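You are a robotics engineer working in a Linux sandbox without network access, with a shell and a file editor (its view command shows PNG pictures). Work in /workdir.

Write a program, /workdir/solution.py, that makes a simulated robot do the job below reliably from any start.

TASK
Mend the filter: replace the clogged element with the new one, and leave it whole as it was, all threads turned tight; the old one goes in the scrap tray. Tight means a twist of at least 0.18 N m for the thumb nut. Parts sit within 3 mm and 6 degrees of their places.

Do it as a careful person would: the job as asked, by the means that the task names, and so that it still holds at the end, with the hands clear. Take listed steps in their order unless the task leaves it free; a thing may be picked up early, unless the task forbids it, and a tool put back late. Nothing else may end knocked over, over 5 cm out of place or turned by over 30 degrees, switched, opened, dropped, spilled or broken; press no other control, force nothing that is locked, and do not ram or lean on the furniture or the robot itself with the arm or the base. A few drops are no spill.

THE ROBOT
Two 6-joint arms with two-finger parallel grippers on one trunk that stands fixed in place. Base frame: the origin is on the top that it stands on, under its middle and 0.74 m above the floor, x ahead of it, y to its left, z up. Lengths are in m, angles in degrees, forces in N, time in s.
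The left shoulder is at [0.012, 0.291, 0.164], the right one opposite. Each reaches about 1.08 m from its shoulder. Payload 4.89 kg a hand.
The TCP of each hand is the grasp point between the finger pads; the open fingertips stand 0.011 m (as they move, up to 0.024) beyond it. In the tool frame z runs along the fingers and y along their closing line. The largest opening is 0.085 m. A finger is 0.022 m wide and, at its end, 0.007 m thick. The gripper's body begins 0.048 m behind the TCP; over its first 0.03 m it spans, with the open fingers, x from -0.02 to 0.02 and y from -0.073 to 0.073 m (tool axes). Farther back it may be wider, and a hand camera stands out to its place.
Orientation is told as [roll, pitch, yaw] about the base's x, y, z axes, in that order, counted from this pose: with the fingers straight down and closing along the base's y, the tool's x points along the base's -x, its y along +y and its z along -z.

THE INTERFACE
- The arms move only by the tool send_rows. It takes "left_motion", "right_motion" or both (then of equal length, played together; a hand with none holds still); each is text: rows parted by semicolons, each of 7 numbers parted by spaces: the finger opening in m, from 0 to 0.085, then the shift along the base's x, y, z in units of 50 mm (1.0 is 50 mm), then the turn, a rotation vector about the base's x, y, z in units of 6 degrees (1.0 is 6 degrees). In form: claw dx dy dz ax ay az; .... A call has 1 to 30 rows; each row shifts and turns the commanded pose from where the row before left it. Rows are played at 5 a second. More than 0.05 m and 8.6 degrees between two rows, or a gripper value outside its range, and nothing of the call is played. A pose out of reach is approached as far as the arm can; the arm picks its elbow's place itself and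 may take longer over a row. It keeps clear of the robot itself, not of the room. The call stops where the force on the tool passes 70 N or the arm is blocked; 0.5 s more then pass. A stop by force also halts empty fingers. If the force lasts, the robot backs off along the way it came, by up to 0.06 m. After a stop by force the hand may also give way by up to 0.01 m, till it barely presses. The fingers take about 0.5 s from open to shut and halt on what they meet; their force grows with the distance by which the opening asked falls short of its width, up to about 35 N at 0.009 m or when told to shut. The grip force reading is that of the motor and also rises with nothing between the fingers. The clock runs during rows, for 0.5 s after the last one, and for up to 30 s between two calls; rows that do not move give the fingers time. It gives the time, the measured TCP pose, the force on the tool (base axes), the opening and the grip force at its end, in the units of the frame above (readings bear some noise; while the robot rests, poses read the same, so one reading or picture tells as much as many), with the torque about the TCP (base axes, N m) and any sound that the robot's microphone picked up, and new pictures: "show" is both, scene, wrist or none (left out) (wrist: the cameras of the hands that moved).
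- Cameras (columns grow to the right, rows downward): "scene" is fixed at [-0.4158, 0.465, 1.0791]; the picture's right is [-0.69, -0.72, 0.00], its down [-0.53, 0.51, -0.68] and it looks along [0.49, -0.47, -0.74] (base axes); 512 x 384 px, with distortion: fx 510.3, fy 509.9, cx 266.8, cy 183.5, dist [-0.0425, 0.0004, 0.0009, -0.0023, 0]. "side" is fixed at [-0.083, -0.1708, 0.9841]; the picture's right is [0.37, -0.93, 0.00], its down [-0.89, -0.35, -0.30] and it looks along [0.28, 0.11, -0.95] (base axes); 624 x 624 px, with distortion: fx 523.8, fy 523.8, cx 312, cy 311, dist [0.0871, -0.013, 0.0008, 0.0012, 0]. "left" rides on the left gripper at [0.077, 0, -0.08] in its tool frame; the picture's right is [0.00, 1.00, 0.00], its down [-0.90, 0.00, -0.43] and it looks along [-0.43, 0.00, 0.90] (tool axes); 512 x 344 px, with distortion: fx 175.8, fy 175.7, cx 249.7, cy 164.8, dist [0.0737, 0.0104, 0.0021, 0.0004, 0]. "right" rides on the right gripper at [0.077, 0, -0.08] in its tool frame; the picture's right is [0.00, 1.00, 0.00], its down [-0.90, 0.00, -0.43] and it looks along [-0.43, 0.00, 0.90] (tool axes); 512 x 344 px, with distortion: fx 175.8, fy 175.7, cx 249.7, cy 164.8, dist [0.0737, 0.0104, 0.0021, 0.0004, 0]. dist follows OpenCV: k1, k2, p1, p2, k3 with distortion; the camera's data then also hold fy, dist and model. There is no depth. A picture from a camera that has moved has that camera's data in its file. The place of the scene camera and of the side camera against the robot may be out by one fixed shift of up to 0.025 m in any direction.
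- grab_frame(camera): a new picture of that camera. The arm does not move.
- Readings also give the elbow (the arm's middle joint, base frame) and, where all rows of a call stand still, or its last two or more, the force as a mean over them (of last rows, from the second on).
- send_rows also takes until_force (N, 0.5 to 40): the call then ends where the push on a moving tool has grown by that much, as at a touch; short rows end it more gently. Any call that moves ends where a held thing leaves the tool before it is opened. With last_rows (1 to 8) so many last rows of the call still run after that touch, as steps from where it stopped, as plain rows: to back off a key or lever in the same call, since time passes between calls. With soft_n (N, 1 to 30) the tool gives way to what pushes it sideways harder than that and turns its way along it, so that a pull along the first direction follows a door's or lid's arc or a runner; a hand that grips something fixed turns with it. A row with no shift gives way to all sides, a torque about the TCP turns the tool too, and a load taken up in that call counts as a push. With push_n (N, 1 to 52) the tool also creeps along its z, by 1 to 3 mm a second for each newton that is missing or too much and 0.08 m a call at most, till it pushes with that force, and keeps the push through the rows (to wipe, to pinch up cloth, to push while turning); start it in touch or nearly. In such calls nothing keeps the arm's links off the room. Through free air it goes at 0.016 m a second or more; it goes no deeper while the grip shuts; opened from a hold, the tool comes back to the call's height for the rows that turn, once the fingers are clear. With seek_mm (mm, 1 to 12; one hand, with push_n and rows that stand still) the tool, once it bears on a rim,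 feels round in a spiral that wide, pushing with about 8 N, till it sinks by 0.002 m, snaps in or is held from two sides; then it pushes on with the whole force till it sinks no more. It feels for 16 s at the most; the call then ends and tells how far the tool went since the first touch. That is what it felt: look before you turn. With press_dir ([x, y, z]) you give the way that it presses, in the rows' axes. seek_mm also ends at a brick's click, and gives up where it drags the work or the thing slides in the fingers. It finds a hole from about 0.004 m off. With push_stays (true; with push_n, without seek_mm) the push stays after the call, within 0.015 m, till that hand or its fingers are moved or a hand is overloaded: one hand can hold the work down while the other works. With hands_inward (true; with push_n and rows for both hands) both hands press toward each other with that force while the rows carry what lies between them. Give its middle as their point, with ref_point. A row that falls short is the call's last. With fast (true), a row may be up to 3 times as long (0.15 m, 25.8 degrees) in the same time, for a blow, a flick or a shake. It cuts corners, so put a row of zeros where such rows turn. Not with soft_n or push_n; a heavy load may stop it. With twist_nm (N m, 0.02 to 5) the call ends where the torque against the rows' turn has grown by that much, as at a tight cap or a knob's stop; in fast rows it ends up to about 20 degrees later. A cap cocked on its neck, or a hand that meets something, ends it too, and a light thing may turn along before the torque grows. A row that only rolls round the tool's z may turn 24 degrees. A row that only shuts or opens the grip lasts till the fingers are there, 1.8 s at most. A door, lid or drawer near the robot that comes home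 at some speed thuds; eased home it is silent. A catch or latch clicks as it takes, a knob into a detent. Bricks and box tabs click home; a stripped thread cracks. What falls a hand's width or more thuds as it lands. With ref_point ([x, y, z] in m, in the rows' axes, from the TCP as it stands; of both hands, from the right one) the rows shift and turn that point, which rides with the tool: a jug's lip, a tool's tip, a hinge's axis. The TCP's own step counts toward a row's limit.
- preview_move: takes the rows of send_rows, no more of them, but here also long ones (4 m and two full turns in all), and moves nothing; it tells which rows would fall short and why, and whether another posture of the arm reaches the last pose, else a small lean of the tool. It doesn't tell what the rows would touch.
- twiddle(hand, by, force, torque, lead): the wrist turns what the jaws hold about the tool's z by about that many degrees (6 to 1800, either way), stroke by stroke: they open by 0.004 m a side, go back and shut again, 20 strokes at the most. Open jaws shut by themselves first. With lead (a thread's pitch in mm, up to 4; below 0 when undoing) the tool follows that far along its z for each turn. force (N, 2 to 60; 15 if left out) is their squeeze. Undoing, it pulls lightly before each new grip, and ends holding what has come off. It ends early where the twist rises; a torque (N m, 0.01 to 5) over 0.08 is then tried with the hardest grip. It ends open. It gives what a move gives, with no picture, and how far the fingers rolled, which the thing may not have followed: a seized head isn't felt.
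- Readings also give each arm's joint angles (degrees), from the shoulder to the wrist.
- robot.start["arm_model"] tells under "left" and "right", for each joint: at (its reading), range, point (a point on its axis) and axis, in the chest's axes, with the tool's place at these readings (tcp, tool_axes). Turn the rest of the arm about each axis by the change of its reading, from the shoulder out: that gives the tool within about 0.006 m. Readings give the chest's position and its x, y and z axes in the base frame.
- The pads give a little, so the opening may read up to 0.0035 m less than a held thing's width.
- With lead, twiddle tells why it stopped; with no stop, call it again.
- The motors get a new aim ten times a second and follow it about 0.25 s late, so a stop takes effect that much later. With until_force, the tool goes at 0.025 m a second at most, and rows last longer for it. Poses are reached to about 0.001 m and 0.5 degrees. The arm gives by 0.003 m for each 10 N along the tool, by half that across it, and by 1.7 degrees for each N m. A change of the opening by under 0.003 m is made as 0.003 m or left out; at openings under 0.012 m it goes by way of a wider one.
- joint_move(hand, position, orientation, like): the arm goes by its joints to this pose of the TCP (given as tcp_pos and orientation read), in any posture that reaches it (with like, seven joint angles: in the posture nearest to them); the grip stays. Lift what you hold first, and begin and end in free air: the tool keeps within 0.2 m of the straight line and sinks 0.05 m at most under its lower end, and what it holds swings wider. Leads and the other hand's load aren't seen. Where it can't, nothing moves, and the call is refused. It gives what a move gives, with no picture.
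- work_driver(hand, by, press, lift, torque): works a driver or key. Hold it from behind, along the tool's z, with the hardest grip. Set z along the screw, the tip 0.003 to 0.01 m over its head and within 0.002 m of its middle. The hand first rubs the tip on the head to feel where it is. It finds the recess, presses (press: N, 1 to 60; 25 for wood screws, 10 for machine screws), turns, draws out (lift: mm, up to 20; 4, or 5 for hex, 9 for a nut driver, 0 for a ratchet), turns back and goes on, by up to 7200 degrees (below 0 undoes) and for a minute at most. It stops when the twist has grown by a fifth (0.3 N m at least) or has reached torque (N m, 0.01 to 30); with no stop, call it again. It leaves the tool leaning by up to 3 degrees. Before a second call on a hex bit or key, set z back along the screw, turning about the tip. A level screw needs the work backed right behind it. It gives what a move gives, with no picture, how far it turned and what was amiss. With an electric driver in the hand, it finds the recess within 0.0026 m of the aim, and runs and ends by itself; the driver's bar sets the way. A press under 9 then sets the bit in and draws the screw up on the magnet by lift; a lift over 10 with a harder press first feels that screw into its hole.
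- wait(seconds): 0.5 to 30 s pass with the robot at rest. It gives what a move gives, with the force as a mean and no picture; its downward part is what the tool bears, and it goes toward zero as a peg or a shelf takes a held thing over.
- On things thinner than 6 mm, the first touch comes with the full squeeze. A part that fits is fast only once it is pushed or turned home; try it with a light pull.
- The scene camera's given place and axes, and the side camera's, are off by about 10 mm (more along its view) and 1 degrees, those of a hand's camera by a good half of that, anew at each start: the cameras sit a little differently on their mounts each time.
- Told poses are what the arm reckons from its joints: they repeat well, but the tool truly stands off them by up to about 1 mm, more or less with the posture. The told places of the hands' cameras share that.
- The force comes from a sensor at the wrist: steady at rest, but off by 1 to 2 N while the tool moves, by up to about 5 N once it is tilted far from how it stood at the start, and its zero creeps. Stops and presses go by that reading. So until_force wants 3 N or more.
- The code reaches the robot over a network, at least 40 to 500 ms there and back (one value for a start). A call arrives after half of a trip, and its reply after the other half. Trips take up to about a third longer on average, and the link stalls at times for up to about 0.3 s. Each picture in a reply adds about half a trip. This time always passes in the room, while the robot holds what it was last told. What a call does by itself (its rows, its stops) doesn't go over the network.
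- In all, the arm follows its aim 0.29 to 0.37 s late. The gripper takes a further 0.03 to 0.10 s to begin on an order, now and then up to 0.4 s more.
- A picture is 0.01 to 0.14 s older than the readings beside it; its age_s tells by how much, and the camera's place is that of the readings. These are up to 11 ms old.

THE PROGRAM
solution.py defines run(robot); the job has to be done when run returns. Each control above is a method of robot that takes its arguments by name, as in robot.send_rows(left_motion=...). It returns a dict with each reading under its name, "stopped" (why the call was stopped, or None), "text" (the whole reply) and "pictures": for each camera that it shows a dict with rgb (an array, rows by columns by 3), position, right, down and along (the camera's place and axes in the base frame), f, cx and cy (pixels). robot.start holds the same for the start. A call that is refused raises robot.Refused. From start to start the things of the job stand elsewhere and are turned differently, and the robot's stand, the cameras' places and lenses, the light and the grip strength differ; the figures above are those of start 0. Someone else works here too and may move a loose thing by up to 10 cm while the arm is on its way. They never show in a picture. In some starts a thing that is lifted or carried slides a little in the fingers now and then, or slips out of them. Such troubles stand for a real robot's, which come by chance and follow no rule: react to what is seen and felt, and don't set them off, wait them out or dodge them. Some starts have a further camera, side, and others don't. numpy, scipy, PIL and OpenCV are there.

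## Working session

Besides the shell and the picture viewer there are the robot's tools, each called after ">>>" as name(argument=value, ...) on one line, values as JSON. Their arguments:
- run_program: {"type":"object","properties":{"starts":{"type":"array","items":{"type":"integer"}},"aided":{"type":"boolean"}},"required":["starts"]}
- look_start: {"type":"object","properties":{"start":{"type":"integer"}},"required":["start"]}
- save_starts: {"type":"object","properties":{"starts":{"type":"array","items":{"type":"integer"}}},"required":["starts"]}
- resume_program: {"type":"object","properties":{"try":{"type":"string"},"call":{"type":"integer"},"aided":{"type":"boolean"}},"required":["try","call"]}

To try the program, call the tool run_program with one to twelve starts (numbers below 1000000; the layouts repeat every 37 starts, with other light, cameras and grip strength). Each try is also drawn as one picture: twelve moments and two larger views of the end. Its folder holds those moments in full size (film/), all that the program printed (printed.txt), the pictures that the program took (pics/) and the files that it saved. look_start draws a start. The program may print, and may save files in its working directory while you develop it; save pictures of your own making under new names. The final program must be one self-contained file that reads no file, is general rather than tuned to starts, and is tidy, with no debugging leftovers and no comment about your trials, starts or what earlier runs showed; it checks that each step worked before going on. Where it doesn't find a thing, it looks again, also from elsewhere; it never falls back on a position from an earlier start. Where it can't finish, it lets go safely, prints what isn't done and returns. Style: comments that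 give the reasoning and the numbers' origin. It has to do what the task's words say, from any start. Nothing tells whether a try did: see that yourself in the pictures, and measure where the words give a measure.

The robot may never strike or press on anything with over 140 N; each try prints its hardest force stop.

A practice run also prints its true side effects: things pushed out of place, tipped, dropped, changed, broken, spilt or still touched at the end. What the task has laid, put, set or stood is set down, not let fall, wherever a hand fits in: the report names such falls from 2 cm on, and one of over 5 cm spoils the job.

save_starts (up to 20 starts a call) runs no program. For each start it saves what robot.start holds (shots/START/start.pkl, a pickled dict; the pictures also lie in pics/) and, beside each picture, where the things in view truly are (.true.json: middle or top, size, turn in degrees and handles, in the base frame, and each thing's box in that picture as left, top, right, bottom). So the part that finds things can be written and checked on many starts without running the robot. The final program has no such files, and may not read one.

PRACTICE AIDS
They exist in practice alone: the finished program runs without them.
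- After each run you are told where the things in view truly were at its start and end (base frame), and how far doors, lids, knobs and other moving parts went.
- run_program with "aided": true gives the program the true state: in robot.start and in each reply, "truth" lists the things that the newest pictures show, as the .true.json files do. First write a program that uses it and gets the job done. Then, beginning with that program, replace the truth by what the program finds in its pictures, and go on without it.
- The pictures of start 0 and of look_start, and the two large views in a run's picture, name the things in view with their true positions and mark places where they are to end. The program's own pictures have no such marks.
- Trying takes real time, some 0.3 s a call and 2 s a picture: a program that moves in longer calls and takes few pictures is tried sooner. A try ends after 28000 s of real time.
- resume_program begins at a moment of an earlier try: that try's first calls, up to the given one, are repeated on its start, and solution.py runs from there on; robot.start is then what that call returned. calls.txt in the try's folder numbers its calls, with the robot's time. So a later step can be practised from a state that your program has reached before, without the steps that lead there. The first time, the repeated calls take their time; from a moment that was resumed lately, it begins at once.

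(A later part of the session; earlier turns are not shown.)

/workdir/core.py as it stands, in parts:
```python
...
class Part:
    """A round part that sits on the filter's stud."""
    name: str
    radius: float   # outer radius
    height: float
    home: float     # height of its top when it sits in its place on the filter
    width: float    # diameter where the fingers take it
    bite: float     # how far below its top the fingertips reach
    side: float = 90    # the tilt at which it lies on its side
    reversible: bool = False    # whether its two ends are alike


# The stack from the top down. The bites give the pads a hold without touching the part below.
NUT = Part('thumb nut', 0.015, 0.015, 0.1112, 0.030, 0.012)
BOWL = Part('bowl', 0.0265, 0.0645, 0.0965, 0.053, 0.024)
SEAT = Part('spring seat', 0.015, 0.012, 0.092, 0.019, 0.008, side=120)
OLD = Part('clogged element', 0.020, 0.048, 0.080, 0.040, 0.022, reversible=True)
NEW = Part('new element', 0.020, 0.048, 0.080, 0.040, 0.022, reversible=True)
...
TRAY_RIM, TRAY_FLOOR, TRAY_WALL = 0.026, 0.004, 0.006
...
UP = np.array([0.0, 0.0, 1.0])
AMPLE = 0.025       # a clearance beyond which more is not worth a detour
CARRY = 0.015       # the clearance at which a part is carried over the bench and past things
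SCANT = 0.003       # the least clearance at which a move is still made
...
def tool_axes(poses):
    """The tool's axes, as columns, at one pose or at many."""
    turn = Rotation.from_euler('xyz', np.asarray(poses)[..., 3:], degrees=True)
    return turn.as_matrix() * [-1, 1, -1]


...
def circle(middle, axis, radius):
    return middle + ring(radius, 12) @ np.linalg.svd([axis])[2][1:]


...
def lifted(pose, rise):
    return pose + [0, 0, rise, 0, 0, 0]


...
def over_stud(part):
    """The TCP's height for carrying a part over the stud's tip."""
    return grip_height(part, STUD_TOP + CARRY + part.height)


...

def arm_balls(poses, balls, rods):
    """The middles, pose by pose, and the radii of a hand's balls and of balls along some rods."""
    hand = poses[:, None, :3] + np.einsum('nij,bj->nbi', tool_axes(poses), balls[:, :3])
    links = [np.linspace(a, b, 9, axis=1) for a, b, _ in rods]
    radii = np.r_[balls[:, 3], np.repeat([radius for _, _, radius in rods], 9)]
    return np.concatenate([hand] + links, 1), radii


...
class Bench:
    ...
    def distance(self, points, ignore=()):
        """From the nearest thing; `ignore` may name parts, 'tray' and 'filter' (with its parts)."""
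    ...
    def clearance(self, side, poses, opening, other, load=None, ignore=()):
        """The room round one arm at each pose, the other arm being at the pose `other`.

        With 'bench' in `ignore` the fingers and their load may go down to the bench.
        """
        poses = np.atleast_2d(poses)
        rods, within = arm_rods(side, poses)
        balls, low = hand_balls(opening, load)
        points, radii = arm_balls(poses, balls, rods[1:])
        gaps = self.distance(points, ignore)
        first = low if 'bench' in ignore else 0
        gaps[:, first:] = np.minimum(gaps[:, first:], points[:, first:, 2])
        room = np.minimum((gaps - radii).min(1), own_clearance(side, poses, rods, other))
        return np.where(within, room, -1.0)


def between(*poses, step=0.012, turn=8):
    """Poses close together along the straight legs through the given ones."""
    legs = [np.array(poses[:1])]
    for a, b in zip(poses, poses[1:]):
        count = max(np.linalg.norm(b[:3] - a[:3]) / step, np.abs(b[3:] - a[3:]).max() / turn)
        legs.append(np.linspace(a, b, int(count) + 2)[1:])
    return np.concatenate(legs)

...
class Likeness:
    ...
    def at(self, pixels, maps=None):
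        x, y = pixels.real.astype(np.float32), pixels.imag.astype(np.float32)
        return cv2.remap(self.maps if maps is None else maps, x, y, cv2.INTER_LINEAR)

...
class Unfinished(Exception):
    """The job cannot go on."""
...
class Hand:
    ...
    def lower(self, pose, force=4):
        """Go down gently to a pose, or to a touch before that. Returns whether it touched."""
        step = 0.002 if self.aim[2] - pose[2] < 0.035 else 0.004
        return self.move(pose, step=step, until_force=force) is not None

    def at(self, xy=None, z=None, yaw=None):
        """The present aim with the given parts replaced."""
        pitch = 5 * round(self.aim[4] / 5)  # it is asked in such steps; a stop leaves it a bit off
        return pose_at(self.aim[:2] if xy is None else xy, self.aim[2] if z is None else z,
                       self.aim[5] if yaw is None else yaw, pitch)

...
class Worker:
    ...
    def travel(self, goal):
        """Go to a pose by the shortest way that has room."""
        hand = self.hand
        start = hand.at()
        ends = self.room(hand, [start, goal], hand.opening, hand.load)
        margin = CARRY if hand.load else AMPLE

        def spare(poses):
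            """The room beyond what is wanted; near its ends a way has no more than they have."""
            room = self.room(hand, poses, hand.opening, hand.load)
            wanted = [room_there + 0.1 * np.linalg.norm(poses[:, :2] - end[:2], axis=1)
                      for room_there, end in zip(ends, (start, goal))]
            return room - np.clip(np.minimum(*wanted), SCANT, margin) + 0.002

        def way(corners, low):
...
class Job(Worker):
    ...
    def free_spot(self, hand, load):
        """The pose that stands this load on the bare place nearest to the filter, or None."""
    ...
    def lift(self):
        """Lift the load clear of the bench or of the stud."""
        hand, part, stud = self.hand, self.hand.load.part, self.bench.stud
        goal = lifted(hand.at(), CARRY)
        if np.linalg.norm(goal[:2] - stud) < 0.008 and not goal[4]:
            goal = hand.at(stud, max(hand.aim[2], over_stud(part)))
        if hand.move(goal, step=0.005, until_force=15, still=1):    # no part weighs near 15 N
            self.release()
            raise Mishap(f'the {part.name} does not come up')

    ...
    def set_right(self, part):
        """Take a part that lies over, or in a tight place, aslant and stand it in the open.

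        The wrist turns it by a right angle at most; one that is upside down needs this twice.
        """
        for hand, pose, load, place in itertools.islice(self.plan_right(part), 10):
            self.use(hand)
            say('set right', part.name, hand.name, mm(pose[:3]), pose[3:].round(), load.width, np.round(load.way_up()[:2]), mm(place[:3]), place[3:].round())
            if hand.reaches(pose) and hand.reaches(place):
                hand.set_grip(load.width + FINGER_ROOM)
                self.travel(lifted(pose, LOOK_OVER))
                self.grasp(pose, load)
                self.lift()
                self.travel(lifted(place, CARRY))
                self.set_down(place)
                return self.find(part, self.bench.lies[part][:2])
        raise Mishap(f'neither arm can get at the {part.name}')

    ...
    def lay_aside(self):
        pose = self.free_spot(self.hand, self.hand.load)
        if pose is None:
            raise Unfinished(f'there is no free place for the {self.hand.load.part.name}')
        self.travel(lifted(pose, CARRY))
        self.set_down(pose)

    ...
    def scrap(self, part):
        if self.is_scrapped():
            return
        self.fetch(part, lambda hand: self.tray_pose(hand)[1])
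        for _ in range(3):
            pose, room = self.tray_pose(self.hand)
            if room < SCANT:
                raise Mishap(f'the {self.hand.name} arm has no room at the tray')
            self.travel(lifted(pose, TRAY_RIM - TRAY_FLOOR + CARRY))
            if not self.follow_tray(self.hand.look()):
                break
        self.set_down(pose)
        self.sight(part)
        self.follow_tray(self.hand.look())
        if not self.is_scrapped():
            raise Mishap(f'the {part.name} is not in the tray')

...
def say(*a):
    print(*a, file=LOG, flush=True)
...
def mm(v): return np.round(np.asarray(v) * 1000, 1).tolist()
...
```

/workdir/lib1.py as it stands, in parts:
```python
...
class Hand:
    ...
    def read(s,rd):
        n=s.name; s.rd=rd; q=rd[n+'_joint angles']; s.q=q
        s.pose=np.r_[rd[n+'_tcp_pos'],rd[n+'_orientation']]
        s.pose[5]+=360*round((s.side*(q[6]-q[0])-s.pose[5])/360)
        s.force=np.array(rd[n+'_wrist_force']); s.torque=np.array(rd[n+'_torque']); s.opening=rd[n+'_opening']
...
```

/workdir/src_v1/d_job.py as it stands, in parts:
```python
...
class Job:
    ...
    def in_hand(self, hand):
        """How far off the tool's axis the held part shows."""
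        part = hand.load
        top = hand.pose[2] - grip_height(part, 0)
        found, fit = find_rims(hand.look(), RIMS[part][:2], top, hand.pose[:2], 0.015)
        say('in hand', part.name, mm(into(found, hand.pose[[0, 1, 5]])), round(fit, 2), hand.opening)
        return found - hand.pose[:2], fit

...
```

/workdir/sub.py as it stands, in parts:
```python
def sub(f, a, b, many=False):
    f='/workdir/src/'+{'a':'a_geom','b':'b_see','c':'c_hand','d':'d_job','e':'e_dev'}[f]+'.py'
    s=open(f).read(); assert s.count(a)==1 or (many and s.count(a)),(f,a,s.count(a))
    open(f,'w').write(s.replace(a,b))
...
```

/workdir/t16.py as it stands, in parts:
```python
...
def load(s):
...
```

```bash
cd /workdir && cat mock.py; cat sub.py; cat final.py; cat build.sh; cat stats.sh
```

```text
"""Offline planning test: kinematic robot, truth instead of vision, random moves of loose things."""
import sys, os, json, glob, pickle, time, inspect, io, contextlib
sys.path.insert(0, '/workdir'); os.chdir('/tmp')
import core
from core import *
def truth(layout):
    T = {}
    for f in glob.glob(f'/workdir/shots/{layout}/pics/*.true.json'):
        for t in json.load(open(f))['things']:
            T.setdefault(t['name'], t)
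    return T
class World: pass
def simulate(layout, seed, rate):
    rng = np.random.default_rng(seed * 100 + layout)
    T = truth(layout); W = World(); W.notes = []; W.least = 1; W.travels = 0
    class Robot:
        start = pickle.load(open(f'/workdir/shots/{layout}/start.pkl', 'rb'))
        class Refused(Exception): pass
    job = Job(Robot); b = job.bench
    if layout in (6, 17): card = np.array({6: [-0.071, -0.08, 183], 17: [-6.50e-02,-1.18e-01,1.78e+02]}[layout])
    else:
        c = T['filter leaflet']; turn = c['yaw'] + 90
        card = np.r_[np.array(c['centre'][:2]) - heading(turn) * 0.099, turn]
    t = T.get('scrap tray', dict(centre=[0.102, -0.234], yaw=-58)); tray = np.r_[(t.get('centre') or t.get('top'))[:2], t['yaw']]
    stud = np.array(T['thumb nut']['centre'][:2]); W.true = {NEW: np.array(T['new element']['centre'][:2])}; W.tray = tray
    def recognise():
        b.card, b.tray, b.plate = card, tray.copy(), np.r_[stud, 0.]
        b.lies[NEW] = standing(NEW, W.true[NEW]); job.place_filter(stud); return []
    job.recognise = recognise
    xs = (-0.05, 0.45) if card[0] > 0 else (-0.2, 0.27)
    def bare(views):
        feet = np.minimum(*[np.linalg.norm(GRID - [0.06, y], axis=-1) for y in (0.42, -0.42)])
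        return (GRID[..., 0] > xs[0]) & (GRID[..., 0] < xs[1]) & (feet > 0.12) & (b.distance(raised(GRID, 0.003)) > 0.034) & ~b.in_tray(GRID)
    core.bare_bench = bare
    class V:
        camera = None
        def compare(s, o): pass
    def move(s, *path, grip=None, **o):
        if grip is not None:
            s.grip = grip; s.opening = grip
            if inspect.stack()[2].function in ('grasp', 'regrip') and grip < 0.046: s.opening = grip + 0.0075
        caller = [f.function for f in inspect.stack()[1:4]]
        if path:
            goal = path[-1].copy(); why = None
            if caller[0] == 'lower' and caller[1] in ('set_down', 'put_on_stud', 'feel_top'):
                goal[2] += {'set_down': 0.008, 'put_on_stud': 0.005, 'feel_top': 0.004}[caller[1]]; why = 'touch'
            if b.card is not None and (caller[1] in ('travel', 'use', 'recover')):
                r = b.clearance(s.side, between(s.aim, *path), s.opening, job.other(s).pose, s.load).min()
                if r < W.least: W.least, W.where = r, (caller[1:], mm(s.aim[:3]), mm(goal[:3]))
                W.travels += 1
            if b.card is not None and os.environ.get('CAP'):
                rods, _ = arm_rods(s.side, between(s.aim, *path)); a, c, _ = rods[1]; n = unit(c - a)
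                pts = np.array([circle(p + 0.045 * m, m, 0.058) for p, m in zip(c, n)])
                W.cap = min(getattr(W, 'cap', (1,)), (round(card_distance(pts, b.card).min(), 3), s.name, caller[1]))
            s.aim = goal; s.pose = goal.copy(); return why
    core.Hand.move = move
    core.Hand.look = lambda s: V()
    core.Hand.reaches = lambda s, p: True
    def calib():
        n = sum(len(job.look_round(b.stud, NUT.home + rise, count)) for rise, count in ((0.1, 2), (0.04, 3))); return n > 2
    job.calibrate_camera = calib
    job.review = lambda: job.overlook()
    job.nut_is_free = lambda: True
    job.screw_down = lambda: None
    job.feel_top0, job.feel_top = job.feel_top, lambda part: job.feel_top0(part) * 0
    rel = job.release
    def release():
        part = job.hand.load.part; rel(); W.true[part] = b.lies[part][:2].copy()
    job.release = release
    W.moved = 0
    def shove(xy, radius, ignore):
        for _ in range(50):
            new = xy + rng.uniform(0.05, 0.075) * heading(rng.uniform(0, 360))
            feet = min(np.linalg.norm(new - [0.06, y]) for y in (0.42, -0.42))
            if b.distance(raised(new, 0.005), ignore) > radius + 0.015 and not ('tray' not in ignore and b.in_tray(new)) and feet > 0.09 + radius and xs[0] < new[0] < xs[1]:
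                return new
        return xy
    def rims(view, r, top, near, reach):
        part = inspect.stack()[1].frame.f_locals['part']
        if inspect.stack()[2].function == 'fetch' and not W.moved and rng.random() < rate:
            W.moved = 1; W.true[part] = shove(W.true[part], part.radius, [part]); W.notes.append((part.name, mm(W.true[part])))
        return (W.true[part], 1) if np.linalg.norm(W.true[part] - near) < reach else (near, 0)
    core.find_rims = rims
    core.find_near = lambda views, part, xy, bench: (standing(part, W.true[part]), float(np.linalg.norm(W.true[part] - xy) < 0.03))
    core.find_part = lambda view, part, bench, no=(): (standing(part, W.true[part] + rng.normal(0, 0.003, 2)), 1)
    core.dev_examine = lambda *a: None
    def follow(view):
        if job.hand.load and not W.moved and rng.random() < rate / 2:
            W.moved = 1; b.tray[:2] = shove(b.tray[:2], 0.06, ['tray']); W.notes.append(('tray', mm(b.tray[:2]))); return True
        return False
    job.follow_tray = follow
    uses = [0]; use = job.use
    def counted(hand):
        uses[0] += hand is not job.hand; use(hand)
    job.use = counted
    core.Job = lambda robot: job
    core.dev_save = lambda: None
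    out = io.StringIO(); t0 = time.time()
    with contextlib.redirect_stdout(out):
        core.run(Robot)
    core.Job = Job
    lines = out.getvalue().strip().split('\n')
    return lines[-1].startswith('Done'), f'{layout}/{seed} main {job.main and job.main.name} uses {uses[0]} least {mm(W.least)} t {time.time() - t0:.0f} {W.notes} {getattr(W, "cap", "")}', lines, W
if __name__ == '__main__':
    rate = float(sys.argv[1]); seeds = eval(sys.argv[2]); layouts = eval(sys.argv[3]) if len(sys.argv) > 3 else range(37)
    n = good = 0
    for seed in seeds:
        for layout in layouts:
            ok, text, lines, W = simulate(layout, seed, rate); n += 1; good += ok
            if not ok or W.least < 0.003 or len(lines) > 1 + W.moved or os.environ.get('ALL'):
                print('ok ' if ok else 'BAD', text, W.where if W.least < 0.003 else '', list(dict.fromkeys(l[:110] for l in lines if 'does not stand where' not in l and 'Done' not in l)), flush=True)
    print(good, 'of', n)
def sub(f, a, b, many=False):
    f='/workdir/src/'+{'a':'a_geom','b':'b_see','c':'c_hand','d':'d_job','e':'e_dev'}[f]+'.py'
    s=open(f).read(); assert s.count(a)==1 or (many and s.count(a)),(f,a,s.count(a))
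    open(f,'w').write(s.replace(a,b))
def span(f, a, z, b):
    f='/workdir/src/'+{'a':'a_geom','b':'b_see','c':'c_hand','d':'d_job','e':'e_dev'}[f]+'.py'
    s=open(f).read(); assert s.count(a)==1,(f,a,s.count(a))
    i=s.index(a); j=s.index(z,i) if z else len(s)
    open(f,'w').write(s[:i]+b+s[j:])
import ast, re, glob
text = ''.join(open(f).read() for f in sorted(glob.glob('/workdir/src/[0a-d]_*.py')))
lines = [l for l in text.split('\n') if not re.match(r'\s*(say|dbg|dev_\w+)\(', l)]
text = '\n'.join(lines).rstrip('\n') + '\n'
open('/workdir/solution.py', 'w').write(text)
tree = ast.parse(text)
for k, l in enumerate(text.split('\n'), 1):
    if len(l) > 100 or l != l.rstrip(): print('long', k, len(l), l)
loads = {n.id for n in ast.walk(tree) if isinstance(n, ast.Name) and isinstance(n.ctx, ast.Load)}
attrs = {n.attr for n in ast.walk(tree) if isinstance(n, ast.Attribute) and isinstance(n.ctx, ast.Load)}
defined = set(dir(__builtins__))
for n in ast.walk(tree):
    if isinstance(n, ast.Name) and isinstance(n.ctx, ast.Store): defined.add(n.id)
    if isinstance(n, ast.arg): defined.add(n.arg)
    if isinstance(n, ast.ExceptHandler) and n.name: defined.add(n.name)
    if isinstance(n, ast.alias):
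        name = n.asname or n.name; defined.add(name)
        if name not in loads: print('unused import', name)
    if isinstance(n, (ast.FunctionDef, ast.ClassDef)):
        defined.add(n.name)
        if n.name not in loads | attrs and not n.name.startswith('__') and n.name != 'run': print('unused def', n.name)
    if isinstance(n, ast.Attribute) and isinstance(n.ctx, ast.Store) and n.attr not in attrs: print('unused attr', n.attr)
    if isinstance(n, ast.FunctionDef):
        used = {m.id for m in ast.walk(n) if isinstance(m, ast.Name) and isinstance(m.ctx, ast.Load)}
        names = {m.id for m in ast.walk(n) if isinstance(m, ast.Name) and isinstance(m.ctx, ast.Store)} | {a.arg for a in n.args.args}
        for name in names - used - {'_', 'self'}: print('unused local', n.name, name)
for n in tree.body:
    if isinstance(n, ast.Assign):
        for m in ast.walk(n):
            if isinstance(m, ast.Name) and isinstance(m.ctx, ast.Store) and m.id not in loads: print('unused const', m.id)
print('undefined', loads - defined, 'lines', text.count('\n'))
#!/bin/bash
cd /workdir; cat src/0_*.py src/[a-e]_*.py > core.py 2>/dev/null; true
#!/bin/bash
L=$(ls /workdir/runs/$1*/log.txt)
echo -n "survey min fits: "; grep -h "^survey" $L | sed 's/.*\[//; s/\]//' | awk '{for(i=1;i<=4;i++) if(!m[i]||$i<m[i]) m[i]=$i} END{print m[1],m[2],m[3],m[4],NR}'
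echo -n "tighten: "; grep -h "^tighten" $L | awk '{printf "%s/%s ",$2,$3} END{print ""}'
echo -n "leant/short: "; grep -l "leant\|out of reach" $L | tr '\n' ' '; echo
echo -n "sought: "; grep -h "^sought" $L | wc -l
grep -H "^wiggled\|^tray True\|^review" $L | sed 's/.*start//; s/.log.txt//' | cut -c1-110
echo -n "least travel room: "; grep -h "^  travel" $L | awk '{print $5}' | sort -n | head -6 | tr '\n' ' '; echo
```

```bash
cd /workdir && cp -r src src_v5 && python3 - <<'E'
from sub import *
sub('a', '''    reversible: bool = False    # whether its two ends are alike
''', '''    reversible: bool = False    # whether its two ends are alike

    @property
    def carry(self):
        """How high it is carried over things: it may slide down by all that the pads have of it."""
        return self.bite + 0.005
''')
sub('a', "CARRY = 0.015       # the clearance at which a part is carried over the bench and past things",
    "NARROW = 0.015      # the same with a load, which had better be kept low")
sub('a', "STUD_TOP + CARRY + part.height", "STUD_TOP + part.carry + part.height")
sub('a', '''        return np.where(within, room, -1.0)
''', '''        return np.where(within, room, -1.0)

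    def room_below(self, poses, load):
        """The room that a load would have at each pose, had it slid down to the very fingertips."""
        part, middle, axis = load.part, load.lie[:3], load.lie[3:]
        ends = [circle(middle + end * part.height * axis, axis, share * part.radius)
                for end in (-0.5, 0.5) for share in (0.4, 1)]
        points = in_hand(poses, np.concatenate(ends)) - part.bite * UP
        return np.minimum(self.distance(points), points[..., 2]).min(1)
''')
sub('a', '''def arm_balls(poses, balls, rods):
    """The middles, pose by pose, and the radii of a hand's balls and of balls along some rods."""
    hand = poses[:, None, :3] + np.einsum('nij,bj->nbi', tool_axes(poses), balls[:, :3])
    links = [np.linspace(a, b, 9, axis=1) for a, b, _ in rods]
    radii = np.r_[balls[:, 3], np.repeat([radius for _, _, radius in rods], 9)]
    return np.concatenate([hand] + links, 1), radii
''', '''def in_hand(poses, points):
    """Where points of the tool's frame are, pose by pose."""
    return poses[:, None, :3] + np.einsum('nij,bj->nbi', tool_axes(poses), points)


def arm_balls(poses, balls, rods):
    """The middles, pose by pose, and the radii of a hand's balls and of balls along some rods."""
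    links = [np.linspace(a, b, 9, axis=1) for a, b, _ in rods]
    radii = np.r_[balls[:, 3], np.repeat([radius for _, _, radius in rods], 9)]
    return np.concatenate([in_hand(poses, balls[:, :3])] + links, 1), radii
''')
sub('d', "margin = CARRY if hand.load else AMPLE", "margin = NARROW if hand.load else AMPLE")
sub('d', '''            return room - np.clip(np.minimum(*wanted), SCANT, margin) + 0.002
''', '''            room = room - np.clip(np.minimum(*wanted), SCANT, margin) + 0.002
            if hand.load:
                room = np.minimum(room, self.bench.room_below(poses, hand.load) - SCANT)
            return room
''')
sub('d', "goal = lifted(hand.at(), CARRY)", "goal = lifted(hand.at(), part.carry)")
sub('d', "self.travel(lifted(place, CARRY))", "self.travel(lifted(place, part.carry))")
sub('d', '''        pose = self.free_spot(self.hand, self.hand.load)
        if pose is None:
            raise Unfinished(f'there is no free place for the {self.hand.load.part.name}')
        self.travel(lifted(pose, CARRY))
''', '''        load = self.hand.load
        pose = self.free_spot(self.hand, load)
        if pose is None:
            raise Unfinished(f'there is no free place for the {load.part.name}')
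        self.travel(lifted(pose, load.part.carry))
''')
sub('d', "TRAY_RIM - TRAY_FLOOR + CARRY", "TRAY_RIM - TRAY_FLOOR + part.carry")
sub('c', "pose[2] < 0.035 else", "pose[2] < 0.04 else")
E
./build.sh; grep -n CARRY core.py; time python3 mock.py 0 '[0]'
```

```text
37 of 37
real	2m43.741s
user	2m41.450s
sys	0m0.486s
```

```bash
cd /workdir && python3 - <<'E'
s=open('mock.py').read()
s=s.replace("                W.travels += 1\n","""                W.travels += 1
                if s.load: W.sag = min(getattr(W, 'sag', (1,)), (round(b.room_below(between(s.aim, *path, step=0.003), s.load).min(), 4), s.load.part.name))
                if s.load: W.top = max(getattr(W, 'top', (0,)), (round(max(p[2] for p in path), 3), s.load.part.name))
""")
s=s.replace("""{getattr(W, "cap", "")}'""","""{getattr(W, "cap", "")} sag {getattr(W, "sag", "")} top {getattr(W, "top", "")}'""")
open('mock.py','w').write(s)
E
cp core.py solution.py; (ALL=1 python3 mock.py 0.3 '[1]' > /tmp/mock1.txt 2>&1 &) ; echo started
```

```text
started
```

>>> run_program(starts=[196,187,177,174,179,176,183])

```text
start 196: the program ran to its end; ended at 614 s after 349 calls; force stops 0; side effects: none; picture: runs/050_start196/film.png
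truly, at the start (base frame, m): new element middle [0.101, 0.146, 0.024], turned 67.0 degrees; spring seat middle [0.145, -0.01, 0.086], turned -90.0 degrees; filter bowl middle [0.145, -0.01, 0.064], turned -90.0 degrees; thumb nut middle [0.145, -0.01, 0.104], turned -90.0 degrees; clogged element middle [0.145, -0.01, 0.056], turned -90.0 degrees; scrap tray top [0.137, -0.191, 0.004], turned -112.0 degrees; filter leaflet middle [0.416, -0.027, 0.133], turned -91.0 degrees
truly, at the end (base frame, m): new element middle [0.145, -0.01, 0.056], turned 67.0 degrees; spring seat middle [0.145, -0.01, 0.086], turned -89.0 degrees; filter bowl middle [0.145, -0.011, 0.064], turned -90.0 degrees; thumb nut middle [0.145, -0.01, 0.104], turned 157.0 degrees; clogged element middle [0.142, -0.177, 0.028], turned -91.0 degrees; scrap tray top [0.137, -0.191, 0.004], turned -112.0 degrees; filter leaflet middle [0.416, -0.027, 0.133], turned -91.0 degrees
Trying again: the thumb nut does not stand where it should.
Done: the filter is whole, its nut is tight and the old element is in the tray.

start 187: the program ran to its end; ended at 725 s after 350 calls; force stops 0; side effects: none; picture: runs/050_start187/film.png
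truly, at the start (base frame, m): new element middle [0.046, 0.08, 0.024], turned -176.0 degrees; spring seat middle [0.145, -0.01, 0.086], turned -90.0 degrees; filter bowl middle [0.145, -0.01, 0.064], turned -90.0 degrees; thumb nut middle [0.145, -0.01, 0.104], turned -90.0 degrees; clogged element middle [0.145, -0.01, 0.056], turned -90.0 degrees; scrap tray top [0.074, -0.191, 0.004], turned -117.0 degrees; light switch rocker middle [0.534, 0.2, 0.453], turned to 7.0 degrees (shut -7.0, open 7.0); filter leaflet middle [0.353, -0.075, 0.133], turned -89.0 degrees
truly, at the end (base frame, m): new element middle [0.145, -0.01, 0.056], turned 148.0 degrees; spring seat middle [0.145, -0.011, 0.086], turned 62.0 degrees; filter bowl middle [0.145, -0.009, 0.064], turned -86.0 degrees; thumb nut middle [0.145, -0.01, 0.104], turned -50.0 degrees; clogged element middle [0.075, -0.188, 0.028], turned -95.0 degrees; scrap tray top [0.074, -0.191, 0.004], turned -117.0 degrees; light switch rocker middle [0.534, 0.2, 0.453], turned to 7.0 degrees (shut -7.0, open 7.0); filter leaflet middle [0.353, -0.075, 0.133], turned -89.0 degrees
truly, parts that move: light switch rocker turns from -7 (shut) to 7 (open) degrees: 7 at the start, 7 to 7 on the way, 7 at the end
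Trying again: the clogged element has left the fingers.
   ! 467.1 [177.9, -85.8, 60.2] stopped in row 5 (left hand): the held thing left the tool; the commanded pose is now the measured one
Trying again: the spring seat has left the fingers.
Done: the filter is whole, its nut is tight and the old element is in the tray.

start 177: the program ran to its end; ended at 717 s after 336 calls; force stops 0; side effects: none; picture: runs/050_start177/film.png
truly, at the start (base frame, m): new element middle [0.152, 0.138, 0.024], turned 90.0 degrees; spring seat middle [0.145, -0.01, 0.086], turned -90.0 degrees; filter bowl middle [0.145, -0.01, 0.064], turned -90.0 degrees; thumb nut middle [0.145, -0.01, 0.104], turned -90.0 degrees; clogged element middle [0.145, -0.01, 0.056], turned -90.0 degrees; scrap tray top [0.088, -0.214, 0.004], turned -111.0 degrees; light switch rocker middle [0.533, 0.2, 0.453], turned to 7.0 degrees (shut -7.0, open 7.0); filter leaflet middle [0.35, -0.026, 0.133], turned -86.0 degrees
truly, at the end (base frame, m): new element middle [0.145, -0.01, 0.056], turned 90.0 degrees; spring seat middle [0.146, -0.01, 0.086], turned 62.0 degrees; filter bowl middle [0.146, -0.01, 0.064], turned -90.0 degrees; thumb nut middle [0.145, -0.01, 0.104], turned -70.0 degrees; clogged element middle [0.094, -0.206, 0.028], turned -91.0 degrees; scrap tray top [0.088, -0.214, 0.004], turned -111.0 degrees; light switch rocker middle [0.533, 0.2, 0.453], turned to 7.0 degrees (shut -7.0, open 7.0); filter leaflet middle [0.35, -0.026, 0.133], turned -86.0 degrees
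truly, parts that move: light switch rocker turns from -7 (shut) to 7 (open) degrees: 7 at the start, 7 to 7 on the way, 7 at the end; brown box lid flap turns from 90 (shut) to 0 (open) degrees: 0 at the start, 0 to 0 on the way, 0 at the end
Trying again: the spring seat does not stand where it should.
Done: the filter is whole, its nut is tight and the old element is in the tray.

start 174: the program ran to its end; ended at 726 s after 470 calls; force stops 0; side effects: none; picture: runs/050_start174/film.png
truly, at the start (base frame, m): new element middle [0.016, 0.118, 0.024], turned -178.0 degrees; spring seat middle [0.095, 0.04, 0.086], turned -90.0 degrees; filter bowl middle [0.095, 0.04, 0.064], turned -90.0 degrees; thumb nut middle [0.095, 0.04, 0.104], turned -90.0 degrees; clogged element middle [0.095, 0.04, 0.056], turned -90.0 degrees; scrap tray top [0.102, -0.23, 0.004], turned -65.0 degrees; filter leaflet middle [0.32, -0.014, 0.133], turned -81.0 degrees; scrap tray middle [0.102, -0.23, 0.013], turned -65.0 degrees
truly, at the end (base frame, m): new element middle [0.095, 0.04, 0.056], turned 113.0 degrees; spring seat middle [0.095, 0.041, 0.086], turned -82.0 degrees; filter bowl middle [0.094, 0.04, 0.064], turned -150.0 degrees; thumb nut middle [0.095, 0.04, 0.104], turned -145.0 degrees; clogged element middle [0.113, -0.227, 0.028], turned -90.0 degrees; scrap tray top [0.102, -0.23, 0.004], turned -65.0 degrees; filter leaflet middle [0.32, -0.014, 0.133], turned -81.0 degrees
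truly, parts that move: brown box lid flap turns from 90 (shut) to 0 (open) degrees: 0 at the start, 0 to 0 on the way, 0 at the end
Trying again: the bowl does not stand where it should.
Done: the filter is whole, its nut is tight and the old element is in the tray.

start 179: the program ran to its end; ended at 666 s after 327 calls; force stops 0; side effects: none; picture: runs/050_start179/film.png
truly, at the start (base frame, m): new element middle [0.199, 0.259, 0.024], turned 66.0 degrees; spring seat middle [0.145, -0.01, 0.086], turned -90.0 degrees; filter bowl middle [0.145, -0.01, 0.064], turned -90.0 degrees; thumb nut middle [0.145, -0.01, 0.104], turned -90.0 degrees; clogged element middle [0.145, -0.01, 0.056], turned -90.0 degrees; light switch rocker middle [0.534, 0.2, 0.453], turned to 7.0 degrees (shut -7.0, open 7.0); filter leaflet middle [0.363, -0.097, 0.133], turned -84.0 degrees
truly, at the end (base frame, m): new element middle [0.145, -0.01, 0.056], turned 66.0 degrees; spring seat middle [0.145, -0.01, 0.086], turned -89.0 degrees; filter bowl middle [0.145, -0.01, 0.064], turned -90.0 degrees; thumb nut middle [0.145, -0.01, 0.104], turned -54.0 degrees; clogged element middle [0.055, -0.256, 0.028], turned -71.0 degrees; scrap tray top [0.046, -0.265, 0.004], turned -77.0 degrees; light switch rocker middle [0.534, 0.2, 0.453], turned to 7.0 degrees (shut -7.0, open 7.0); filter leaflet middle [0.363, -0.097, 0.133], turned -84.0 degrees
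truly, parts that move: light switch rocker turns from -7 (shut) to 7 (open) degrees: 7 at the start, 7 to 7 on the way, 7 at the end
Done: the filter is whole, its nut is tight and the old element is in the tray.

start 176: the program ran to its end; ended at 560 s after 322 calls; force stops 0; side effects: none; picture: runs/050_start176/film.png
truly, at the start (base frame, m): new element middle [0.249, 0.073, 0.024], turned 7.0 degrees; spring seat middle [0.145, -0.01, 0.086], turned -90.0 degrees; filter bowl middle [0.145, -0.01, 0.064], turned -90.0 degrees; thumb nut middle [0.145, -0.01, 0.104], turned -90.0 degrees; clogged element middle [0.145, -0.01, 0.056], turned -90.0 degrees; scrap tray top [0.185, -0.207, 0.004], turned -80.0 degrees; filter leaflet middle [0.409, -0.075, 0.133], turned -93.0 degrees; scrap tray middle [0.185, -0.207, 0.013], turned -80.0 degrees
truly, at the end (base frame, m): new element middle [0.145, -0.01, 0.056], turned 7.0 degrees; spring seat middle [0.144, -0.01, 0.086], turned -89.0 degrees; filter bowl middle [0.146, -0.01, 0.064], turned -87.0 degrees; thumb nut middle [0.145, -0.01, 0.104], turned -51.0 degrees; clogged element middle [0.183, -0.203, 0.028], turned -91.0 degrees; scrap tray top [0.185, -0.208, 0.004], turned -80.0 degrees; filter leaflet middle [0.409, -0.075, 0.133], turned -93.0 degrees
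Done: the filter is whole, its nut is tight and the old element is in the tray.

start 183: the program ran to its end; ended at 660 s after 343 calls; force stops 0; side effects: none; picture: runs/050_start183/film.png
truly, at the start (base frame, m): new element middle [0.17, 0.144, 0.024], turned -133.0 degrees; spring seat middle [0.145, -0.01, 0.086], turned -90.0 degrees; filter bowl middle [0.145, -0.01, 0.064], turned -90.0 degrees; thumb nut middle [0.145, -0.01, 0.104], turned -90.0 degrees; clogged element middle [0.145, -0.01, 0.056], turned -90.0 degrees; scrap tray top [0.088, -0.19, 0.004], turned -95.0 degrees; filter leaflet middle [0.392, 0.061, 0.133], turned -86.0 degrees
truly, at the end (base frame, m): new element middle [0.145, -0.01, 0.056], turned -133.0 degrees; spring seat middle [0.145, -0.011, 0.086], turned -89.0 degrees; filter bowl middle [0.145, -0.009, 0.064], turned -90.0 degrees; thumb nut middle [0.145, -0.01, 0.104], turned -58.0 degrees; clogged element middle [0.093, -0.19, 0.028], turned -91.0 degrees; scrap tray top [0.088, -0.19, 0.004], turned -95.0 degrees; filter leaflet middle [0.392, 0.061, 0.133], turned -86.0 degrees
Trying again: the bowl does not stand where it should.
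Done: the filter is whole, its nut is tight and the old element is in the tray.
```

```bash
cd /workdir && cat > f_slide.py <<'E'

_r = np.random.default_rng(int(os.getcwd().split('start')[-1]))
_grasp, _count = Job.grasp, {}
def _shallow(self, pose, load):
    part = load.part
    if part in (BOWL, OLD, NEW) and not pose[4] and _count.get(part, 0) < (2 if part is BOWL else 1):
        _count[part] = _count.get(part, 0) + 1
        slide = _r.uniform(0.015, 0.018)
        print('FAULT shallow', part.name, mm(slide)); say('FAULT shallow', part.name, mm(slide))
        pose = lifted(pose, slide)
    return _grasp(self, pose, load)
Job.grasp = _shallow
E
cat core.py f_slide.py > solution.py; cat /tmp/mock1.txt | awk '{print}' | sed 's/main //; s/uses //' | cut -c1-170
```

```text
ok  0/1 left 2 least 10.8 t 4 [('spring seat', [220.0, 91.4])]  sag (np.float64(0.0039), 'bowl') top (np.float64(0.198), 'bowl')  []
ok  1/1 left 4 least 10.8 t 9 [('thumb nut', [115.0, -168.3])]  sag (np.float64(0.005), 'bowl') top (np.float64(0.198), 'bowl')  []
ok  2/1 left 2 least 10.8 t 8 [('bowl', [182.1, -192.0])]  sag (np.float64(0.0047), 'bowl') top (np.float64(0.198), 'bowl')  []
ok  3/1 left 4 least 10.8 t 6 [('new element', [119.8, 232.3])]  sag (np.float64(0.005), 'bowl') top (np.float64(0.198), 'bowl')  []
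ok  4/1 left 2 least 10.8 t 6 [('spring seat', [161.6, -184.5])]  sag (np.float64(0.005), 'bowl') top (np.float64(0.198), 'bowl')  []
ok  5/1 left 4 least 10.8 t 7 [('spring seat', [-1.9, -138.0])]  sag (np.float64(0.005), 'bowl') top (np.float64(0.198), 'bowl')  []
ok  6/1 right 2 least 10.8 t 20 [('new element', [136.3, -161.2])]  sag (np.float64(0.005), 'bowl') top (np.float64(0.198), 'bowl')  []
ok  7/1 right 2 least 10.8 t 4 []  sag (np.float64(0.005), 'bowl') top (np.float64(0.198), 'bowl')  []
ok  8/1 right 2 least 10.8 t 5 [('spring seat', [231.6, 206.7])]  sag (np.float64(0.005), 'bowl') top (np.float64(0.198), 'bowl')  []
ok  9/1 left 4 least 10.8 t 4 []  sag (np.float64(0.005), 'bowl') top (np.float64(0.198), 'bowl')  []
ok  10/1 right 4 least 10.8 t 5 [('thumb nut', [159.9, -48.8])]  sag (np.float64(0.005), 'bowl') top (np.float64(0.198), 'bowl')  []
ok  11/1 left 2 least 10.8 t 4 [('new element', [66.8, 93.5])]  sag (np.float64(0.005), 'bowl') top (np.float64(0.198), 'bowl')  []
ok  12/1 left 2 least 10.8 t 3 [('tray', [88.2, -189.8])]  sag (np.float64(0.005), 'bowl') top (np.float64(0.198), 'bowl')  []
ok  13/1 left 2 least 10.8 t 4 [('tray', [3.8, -148.6])]  sag (np.float64(0.005), 'bowl') top (np.float64(0.198), 'bowl')  []
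ok  14/1 left 2 least 10.8 t 4 [('new element', [-28.7, 111.9])]  sag (np.float64(0.005), 'bowl') top (np.float64(0.198), 'bowl')  []
ok  15/1 right 2 least 10.8 t 4 [('thumb nut', [252.3, 51.0])]  sag (np.float64(0.005), 'bowl') top (np.float64(0.198), 'bowl')  []
ok  16/1 left 2 least 10.8 t 4 []  sag (np.float64(0.0044), 'new element') top (np.float64(0.198), 'bowl')  []
ok  17/1 left 2 least 10.1 t 5 [('new element', [198.0, -64.3])]  sag (np.float64(0.0032), 'bowl') top (np.float64(0.198), 'bowl')  []
ok  18/1 right 2 least 10.8 t 5 [('spring seat', [101.6, 185.5])]  sag (np.float64(0.005), 'bowl') top (np.float64(0.198), 'bowl')  []
ok  19/1 left 2 least 10.8 t 5 [('bowl', [213.9, -128.3])]  sag (np.float64(0.005), 'bowl') top (np.float64(0.198), 'bowl')  []
ok  20/1 right 4 least 10.8 t 6 [('new element', [51.1, 124.6])]  sag (np.float64(0.005), 'bowl') top (np.float64(0.198), 'bowl')  []
ok  21/1 left 2 least 10.8 t 6 [('new element', [134.5, 150.9])]  sag (np.float64(0.005), 'bowl') top (np.float64(0.198), 'bowl')  []
ok  22/1 right 2 least 10.8 t 9 [('new element', [36.0, 232.5])]  sag (np.float64(0.005), 'bowl') top (np.float64(0.198), 'bowl')  []
ok  23/1 left 2 least 10.8 t 6 [('new element', [33.2, 168.9])]  sag (np.float64(0.005), 'bowl') top (np.float64(0.198), 'bowl')  []
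ok  24/1 left 2 least 10.8 t 4 []  sag (np.float64(0.005), 'bowl') top (np.float64(0.198), 'bowl')  []
ok  25/1 left 2 least 10.8 t 7 [('bowl', [192.0, -82.4])]  sag (np.float64(0.005), 'bowl') top (np.float64(0.198), 'bowl')  []
ok  26/1 left 2 least 10.8 t 4 [('tray', [169.3, -200.3])]  sag (np.float64(0.005), 'bowl') top (np.float64(0.198), 'bowl')  []
ok  27/1 right 2 least 10.8 t 5 [('tray', [211.6, -185.2])]  sag (np.float64(0.005), 'bowl') top (np.float64(0.198), 'bowl')  []
ok  28/1 left 2 least 10.8 t 5 [('thumb nut', [269.3, -88.0])]  sag (np.float64(0.005), 'bowl') top (np.float64(0.198), 'bowl')  []
ok  29/1 left 4 least 10.8 t 5 [('new element', [106.5, 194.8])]  sag (np.float64(0.005), 'bowl') top (np.float64(0.198), 'bowl')  []
ok  30/1 left 2 least 10.8 t 4 [('new element', [84.9, 172.8])]  sag (np.float64(0.0038), 'new element') top (np.float64(0.198), 'bowl')  []
ok  31/1 right 4 least 10.8 t 5 [('bowl', [195.8, 107.3])]  sag (np.float64(0.005), 'bowl') top (np.float64(0.198), 'bowl')  []
ok  32/1 right 2 least 10.8 t 6 [('tray', [145.9, -233.1])]  sag (np.float64(0.005), 'bowl') top (np.float64(0.198), 'bowl')  []
ok  33/1 left 2 least 10.8 t 5 []  sag (np.float64(0.005), 'bowl') top (np.float64(0.198), 'bowl')  []
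ok  34/1 left 2 least 10.8 t 5 []  sag (np.float64(0.005), 'bowl') top (np.float64(0.198), 'bowl')  []
ok  35/1 left 2 least 10.8 t 5 [('new element', [242.3, 138.1])]  sag (np.float64(0.005), 'bowl') top (np.float64(0.198), 'bowl')  []
ok  36/1 left 2 least 10.8 t 4 [('tray', [88.5, -199.8])]  sag (np.float64(0.005), 'bowl') top (np.float64(0.198), 'bowl')  []
37 of 37
```

>>> run_program(starts=[196,187,174,179,6,17])

```text
start 196: the program ran to its end; ended at 714 s after 377 calls; force stops 0; side effects: none; picture: runs/051_start196/film.png
truly, at the start (base frame, m): new element middle [0.101, 0.146, 0.024], turned 67.0 degrees; spring seat middle [0.145, -0.01, 0.086], turned -90.0 degrees; filter bowl middle [0.145, -0.01, 0.064], turned -90.0 degrees; thumb nut middle [0.145, -0.01, 0.104], turned -90.0 degrees; clogged element middle [0.145, -0.01, 0.056], turned -90.0 degrees; scrap tray top [0.137, -0.191, 0.004], turned -112.0 degrees; filter leaflet middle [0.416, -0.027, 0.133], turned -91.0 degrees
truly, at the end (base frame, m): new element middle [0.145, -0.01, 0.056], turned 55.0 degrees; spring seat middle [0.145, -0.011, 0.086], turned -72.0 degrees; filter bowl middle [0.145, -0.011, 0.064], turned -90.0 degrees; thumb nut middle [0.145, -0.01, 0.104], turned -49.0 degrees; clogged element middle [0.141, -0.177, 0.028], turned -91.0 degrees; scrap tray top [0.137, -0.191, 0.004], turned -112.0 degrees; filter leaflet middle [0.416, -0.027, 0.133], turned -91.0 degrees
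FAULT shallow bowl 17.6
FAULT shallow clogged element 16.3
FAULT shallow new element 17.2
Trying again: the new element does not go home.
FAULT shallow bowl 17.8
Trying again: the bowl does not go home.
Done: the filter is whole, its nut is tight and the old element is in the tray.

start 187: the program ran to its end; ended at 815 s after 372 calls; force stops 0; side effects: none; picture: runs/051_start187/film.png
truly, at the start (base frame, m): new element middle [0.046, 0.08, 0.024], turned -176.0 degrees; spring seat middle [0.145, -0.01, 0.086], turned -90.0 degrees; filter bowl middle [0.145, -0.01, 0.064], turned -90.0 degrees; thumb nut middle [0.145, -0.01, 0.104], turned -90.0 degrees; clogged element middle [0.145, -0.01, 0.056], turned -90.0 degrees; scrap tray top [0.074, -0.191, 0.004], turned -117.0 degrees; light switch rocker middle [0.534, 0.2, 0.453], turned to 7.0 degrees (shut -7.0, open 7.0); filter leaflet middle [0.353, -0.075, 0.133], turned -89.0 degrees
truly, at the end (base frame, m): new element middle [0.145, -0.01, 0.056], turned 150.0 degrees; spring seat middle [0.145, -0.01, 0.086], turned -90.0 degrees; filter bowl middle [0.146, -0.01, 0.064], turned -89.0 degrees; thumb nut middle [0.145, -0.01, 0.104], turned -36.0 degrees; clogged element middle [0.076, -0.189, 0.028], turned -91.0 degrees; scrap tray top [0.074, -0.191, 0.004], turned -117.0 degrees; light switch rocker middle [0.534, 0.2, 0.453], turned to 7.0 degrees (shut -7.0, open 7.0); filter leaflet middle [0.353, -0.075, 0.133], turned -89.0 degrees
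truly, parts that move: light switch rocker turns from -7 (shut) to 7 (open) degrees: 7 at the start, 7 to 7 on the way, 7 at the end
FAULT shallow bowl 15.8
FAULT shallow clogged element 16.1
FAULT shallow new element 16.5
Trying again: the new element does not go home.
FAULT shallow bowl 15.9
Trying again: the bowl does not go home.
Done: the filter is whole, its nut is tight and the old element is in the tray.

start 174: the program ran to its end; ended at 887 s after 547 calls; force stops 0; side effects: none; picture: runs/051_start174/film.png
truly, at the start (base frame, m): new element middle [0.016, 0.118, 0.024], turned -178.0 degrees; spring seat middle [0.095, 0.04, 0.086], turned -90.0 degrees; filter bowl middle [0.095, 0.04, 0.064], turned -90.0 degrees; thumb nut middle [0.095, 0.04, 0.104], turned -90.0 degrees; clogged element middle [0.095, 0.04, 0.056], turned -90.0 degrees; scrap tray top [0.102, -0.23, 0.004], turned -65.0 degrees; filter leaflet middle [0.32, -0.014, 0.133], turned -81.0 degrees; scrap tray middle [0.102, -0.23, 0.013], turned -65.0 degrees
truly, at the end (base frame, m): new element middle [0.095, 0.04, 0.056], turned 115.0 degrees; spring seat middle [0.095, 0.04, 0.086], turned -82.0 degrees; filter bowl middle [0.095, 0.04, 0.064], turned -164.0 degrees; thumb nut middle [0.095, 0.04, 0.104], turned -140.0 degrees; clogged element middle [0.114, -0.229, 0.028], turned -91.0 degrees; scrap tray top [0.104, -0.236, 0.004], turned -68.0 degrees; filter leaflet middle [0.326, -0.016, 0.133], turned -82.0 degrees
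truly, parts that move: brown box lid flap turns from 90 (shut) to 0 (open) degrees: 0 at the start, 0 to 0 on the way, 0 at the end
FAULT shallow bowl 17.8
FAULT shallow clogged element 17.5
FAULT shallow new element 17.8
Trying again: the new element does not go home.
FAULT shallow bowl 16.2
   ! 524.2 [95.8, -55.9, 183.9] stopped in row 6 (left hand): the held thing left the tool; the commanded pose is now the measured one
Trying again: the bowl has left the fingers.
Done: the filter is whole, its nut is tight and the old element is in the tray.

start 179: the program ran to its end; ended at 782 s after 374 calls; force stops 0; side effects: none; picture: runs/051_start179/film.png
truly, at the start (base frame, m): new element middle [0.199, 0.259, 0.024], turned 66.0 degrees; spring seat middle [0.145, -0.01, 0.086], turned -90.0 degrees; filter bowl middle [0.145, -0.01, 0.064], turned -90.0 degrees; thumb nut middle [0.145, -0.01, 0.104], turned -90.0 degrees; clogged element middle [0.145, -0.01, 0.056], turned -90.0 degrees; light switch rocker middle [0.534, 0.2, 0.453], turned to 7.0 degrees (shut -7.0, open 7.0); filter leaflet middle [0.363, -0.097, 0.133], turned -84.0 degrees
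truly, at the end (base frame, m): new element middle [0.145, -0.01, 0.056], turned 65.0 degrees; spring seat middle [0.144, -0.01, 0.086], turned -89.0 degrees; filter bowl middle [0.146, -0.01, 0.064], turned -93.0 degrees; thumb nut middle [0.145, -0.01, 0.104], turned -55.0 degrees; clogged element middle [0.056, -0.255, 0.028], turned -71.0 degrees; scrap tray top [0.046, -0.265, 0.004], turned -77.0 degrees; light switch rocker middle [0.534, 0.2, 0.453], turned to 7.0 degrees (shut -7.0, open 7.0); filter leaflet middle [0.363, -0.097, 0.133], turned -84.0 degrees
truly, parts that move: light switch rocker turns from -7 (shut) to 7 (open) degrees: 7 at the start, 7 to 7 on the way, 7 at the end
FAULT shallow bowl 17.8
Trying again: the bowl has left the fingers.
FAULT shallow bowl 17.8
FAULT shallow clogged element 17.9
FAULT shallow new element 15.4
Trying again: the new element does not go home.
Done: the filter is whole, its nut is tight and the old element is in the tray.

start 6: the program ran to its end; ended at 698 s after 370 calls; force stops 0; side effects: none; picture: runs/051_start6/film.png
truly, at the start (base frame, m): new element middle [0.188, -0.173, 0.024], turned -34.0 degrees; spring seat middle [0.105, -0.04, 0.086], turned 90.0 degrees; filter bowl middle [0.105, -0.04, 0.064], turned 90.0 degrees; thumb nut middle [0.105, -0.04, 0.104], turned 90.0 degrees; clogged element middle [0.105, -0.04, 0.056], turned 90.0 degrees; scrap tray top [0.09, 0.153, 0.004], turned 97.0 degrees
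truly, at the end (base frame, m): new element middle [0.105, -0.04, 0.056], turned -33.0 degrees; spring seat middle [0.105, -0.04, 0.086], turned 90.0 degrees; filter bowl middle [0.105, -0.039, 0.064], turned 90.0 degrees; thumb nut middle [0.105, -0.04, 0.104], turned 128.0 degrees; clogged element middle [0.091, 0.154, 0.028], turned 91.0 degrees; scrap tray top [0.09, 0.153, 0.004], turned 97.0 degrees
FAULT shallow bowl 16.6
FAULT shallow clogged element 16.0
FAULT shallow new element 16.1
Trying again: the new element does not go home.
FAULT shallow bowl 16.1
Trying again: the bowl does not go home.
Done: the filter is whole, its nut is tight and the old element is in the tray.

start 17: the program ran to its end; ended at 768 s after 476 calls; force stops 0; side effects: none; picture: runs/051_start17/film.png
truly, at the start (base frame, m): new element middle [0.249, -0.045, 0.024], turned 118.0 degrees; spring seat middle [0.105, -0.04, 0.086], turned 90.0 degrees; filter bowl middle [0.105, -0.04, 0.064], turned 90.0 degrees; thumb nut middle [0.105, -0.04, 0.104], turned 90.0 degrees; clogged element middle [0.105, -0.04, 0.056], turned 90.0 degrees; scrap tray top [0.147, 0.138, 0.004], turned 56.0 degrees
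truly, at the end (base frame, m): new element middle [0.105, -0.04, 0.056], turned 65.0 degrees; spring seat middle [0.105, -0.041, 0.086], turned 92.0 degrees; filter bowl middle [0.104, -0.04, 0.064], turned 91.0 degrees; thumb nut middle [0.105, -0.04, 0.104], turned 27.0 degrees; clogged element middle [0.152, 0.145, 0.028], turned 141.0 degrees; scrap tray top [0.147, 0.138, 0.004], turned 56.0 degrees; scrap tray middle [0.147, 0.138, 0.013], turned 56.0 degrees
FAULT shallow bowl 17.5
FAULT shallow clogged element 15.5
FAULT shallow new element 16.7
Trying again: the new element does not go home.
FAULT shallow bowl 16.1
Trying again: the bowl does not go home.
Done: the filter is whole, its nut is tight and the old element is in the tray.
```

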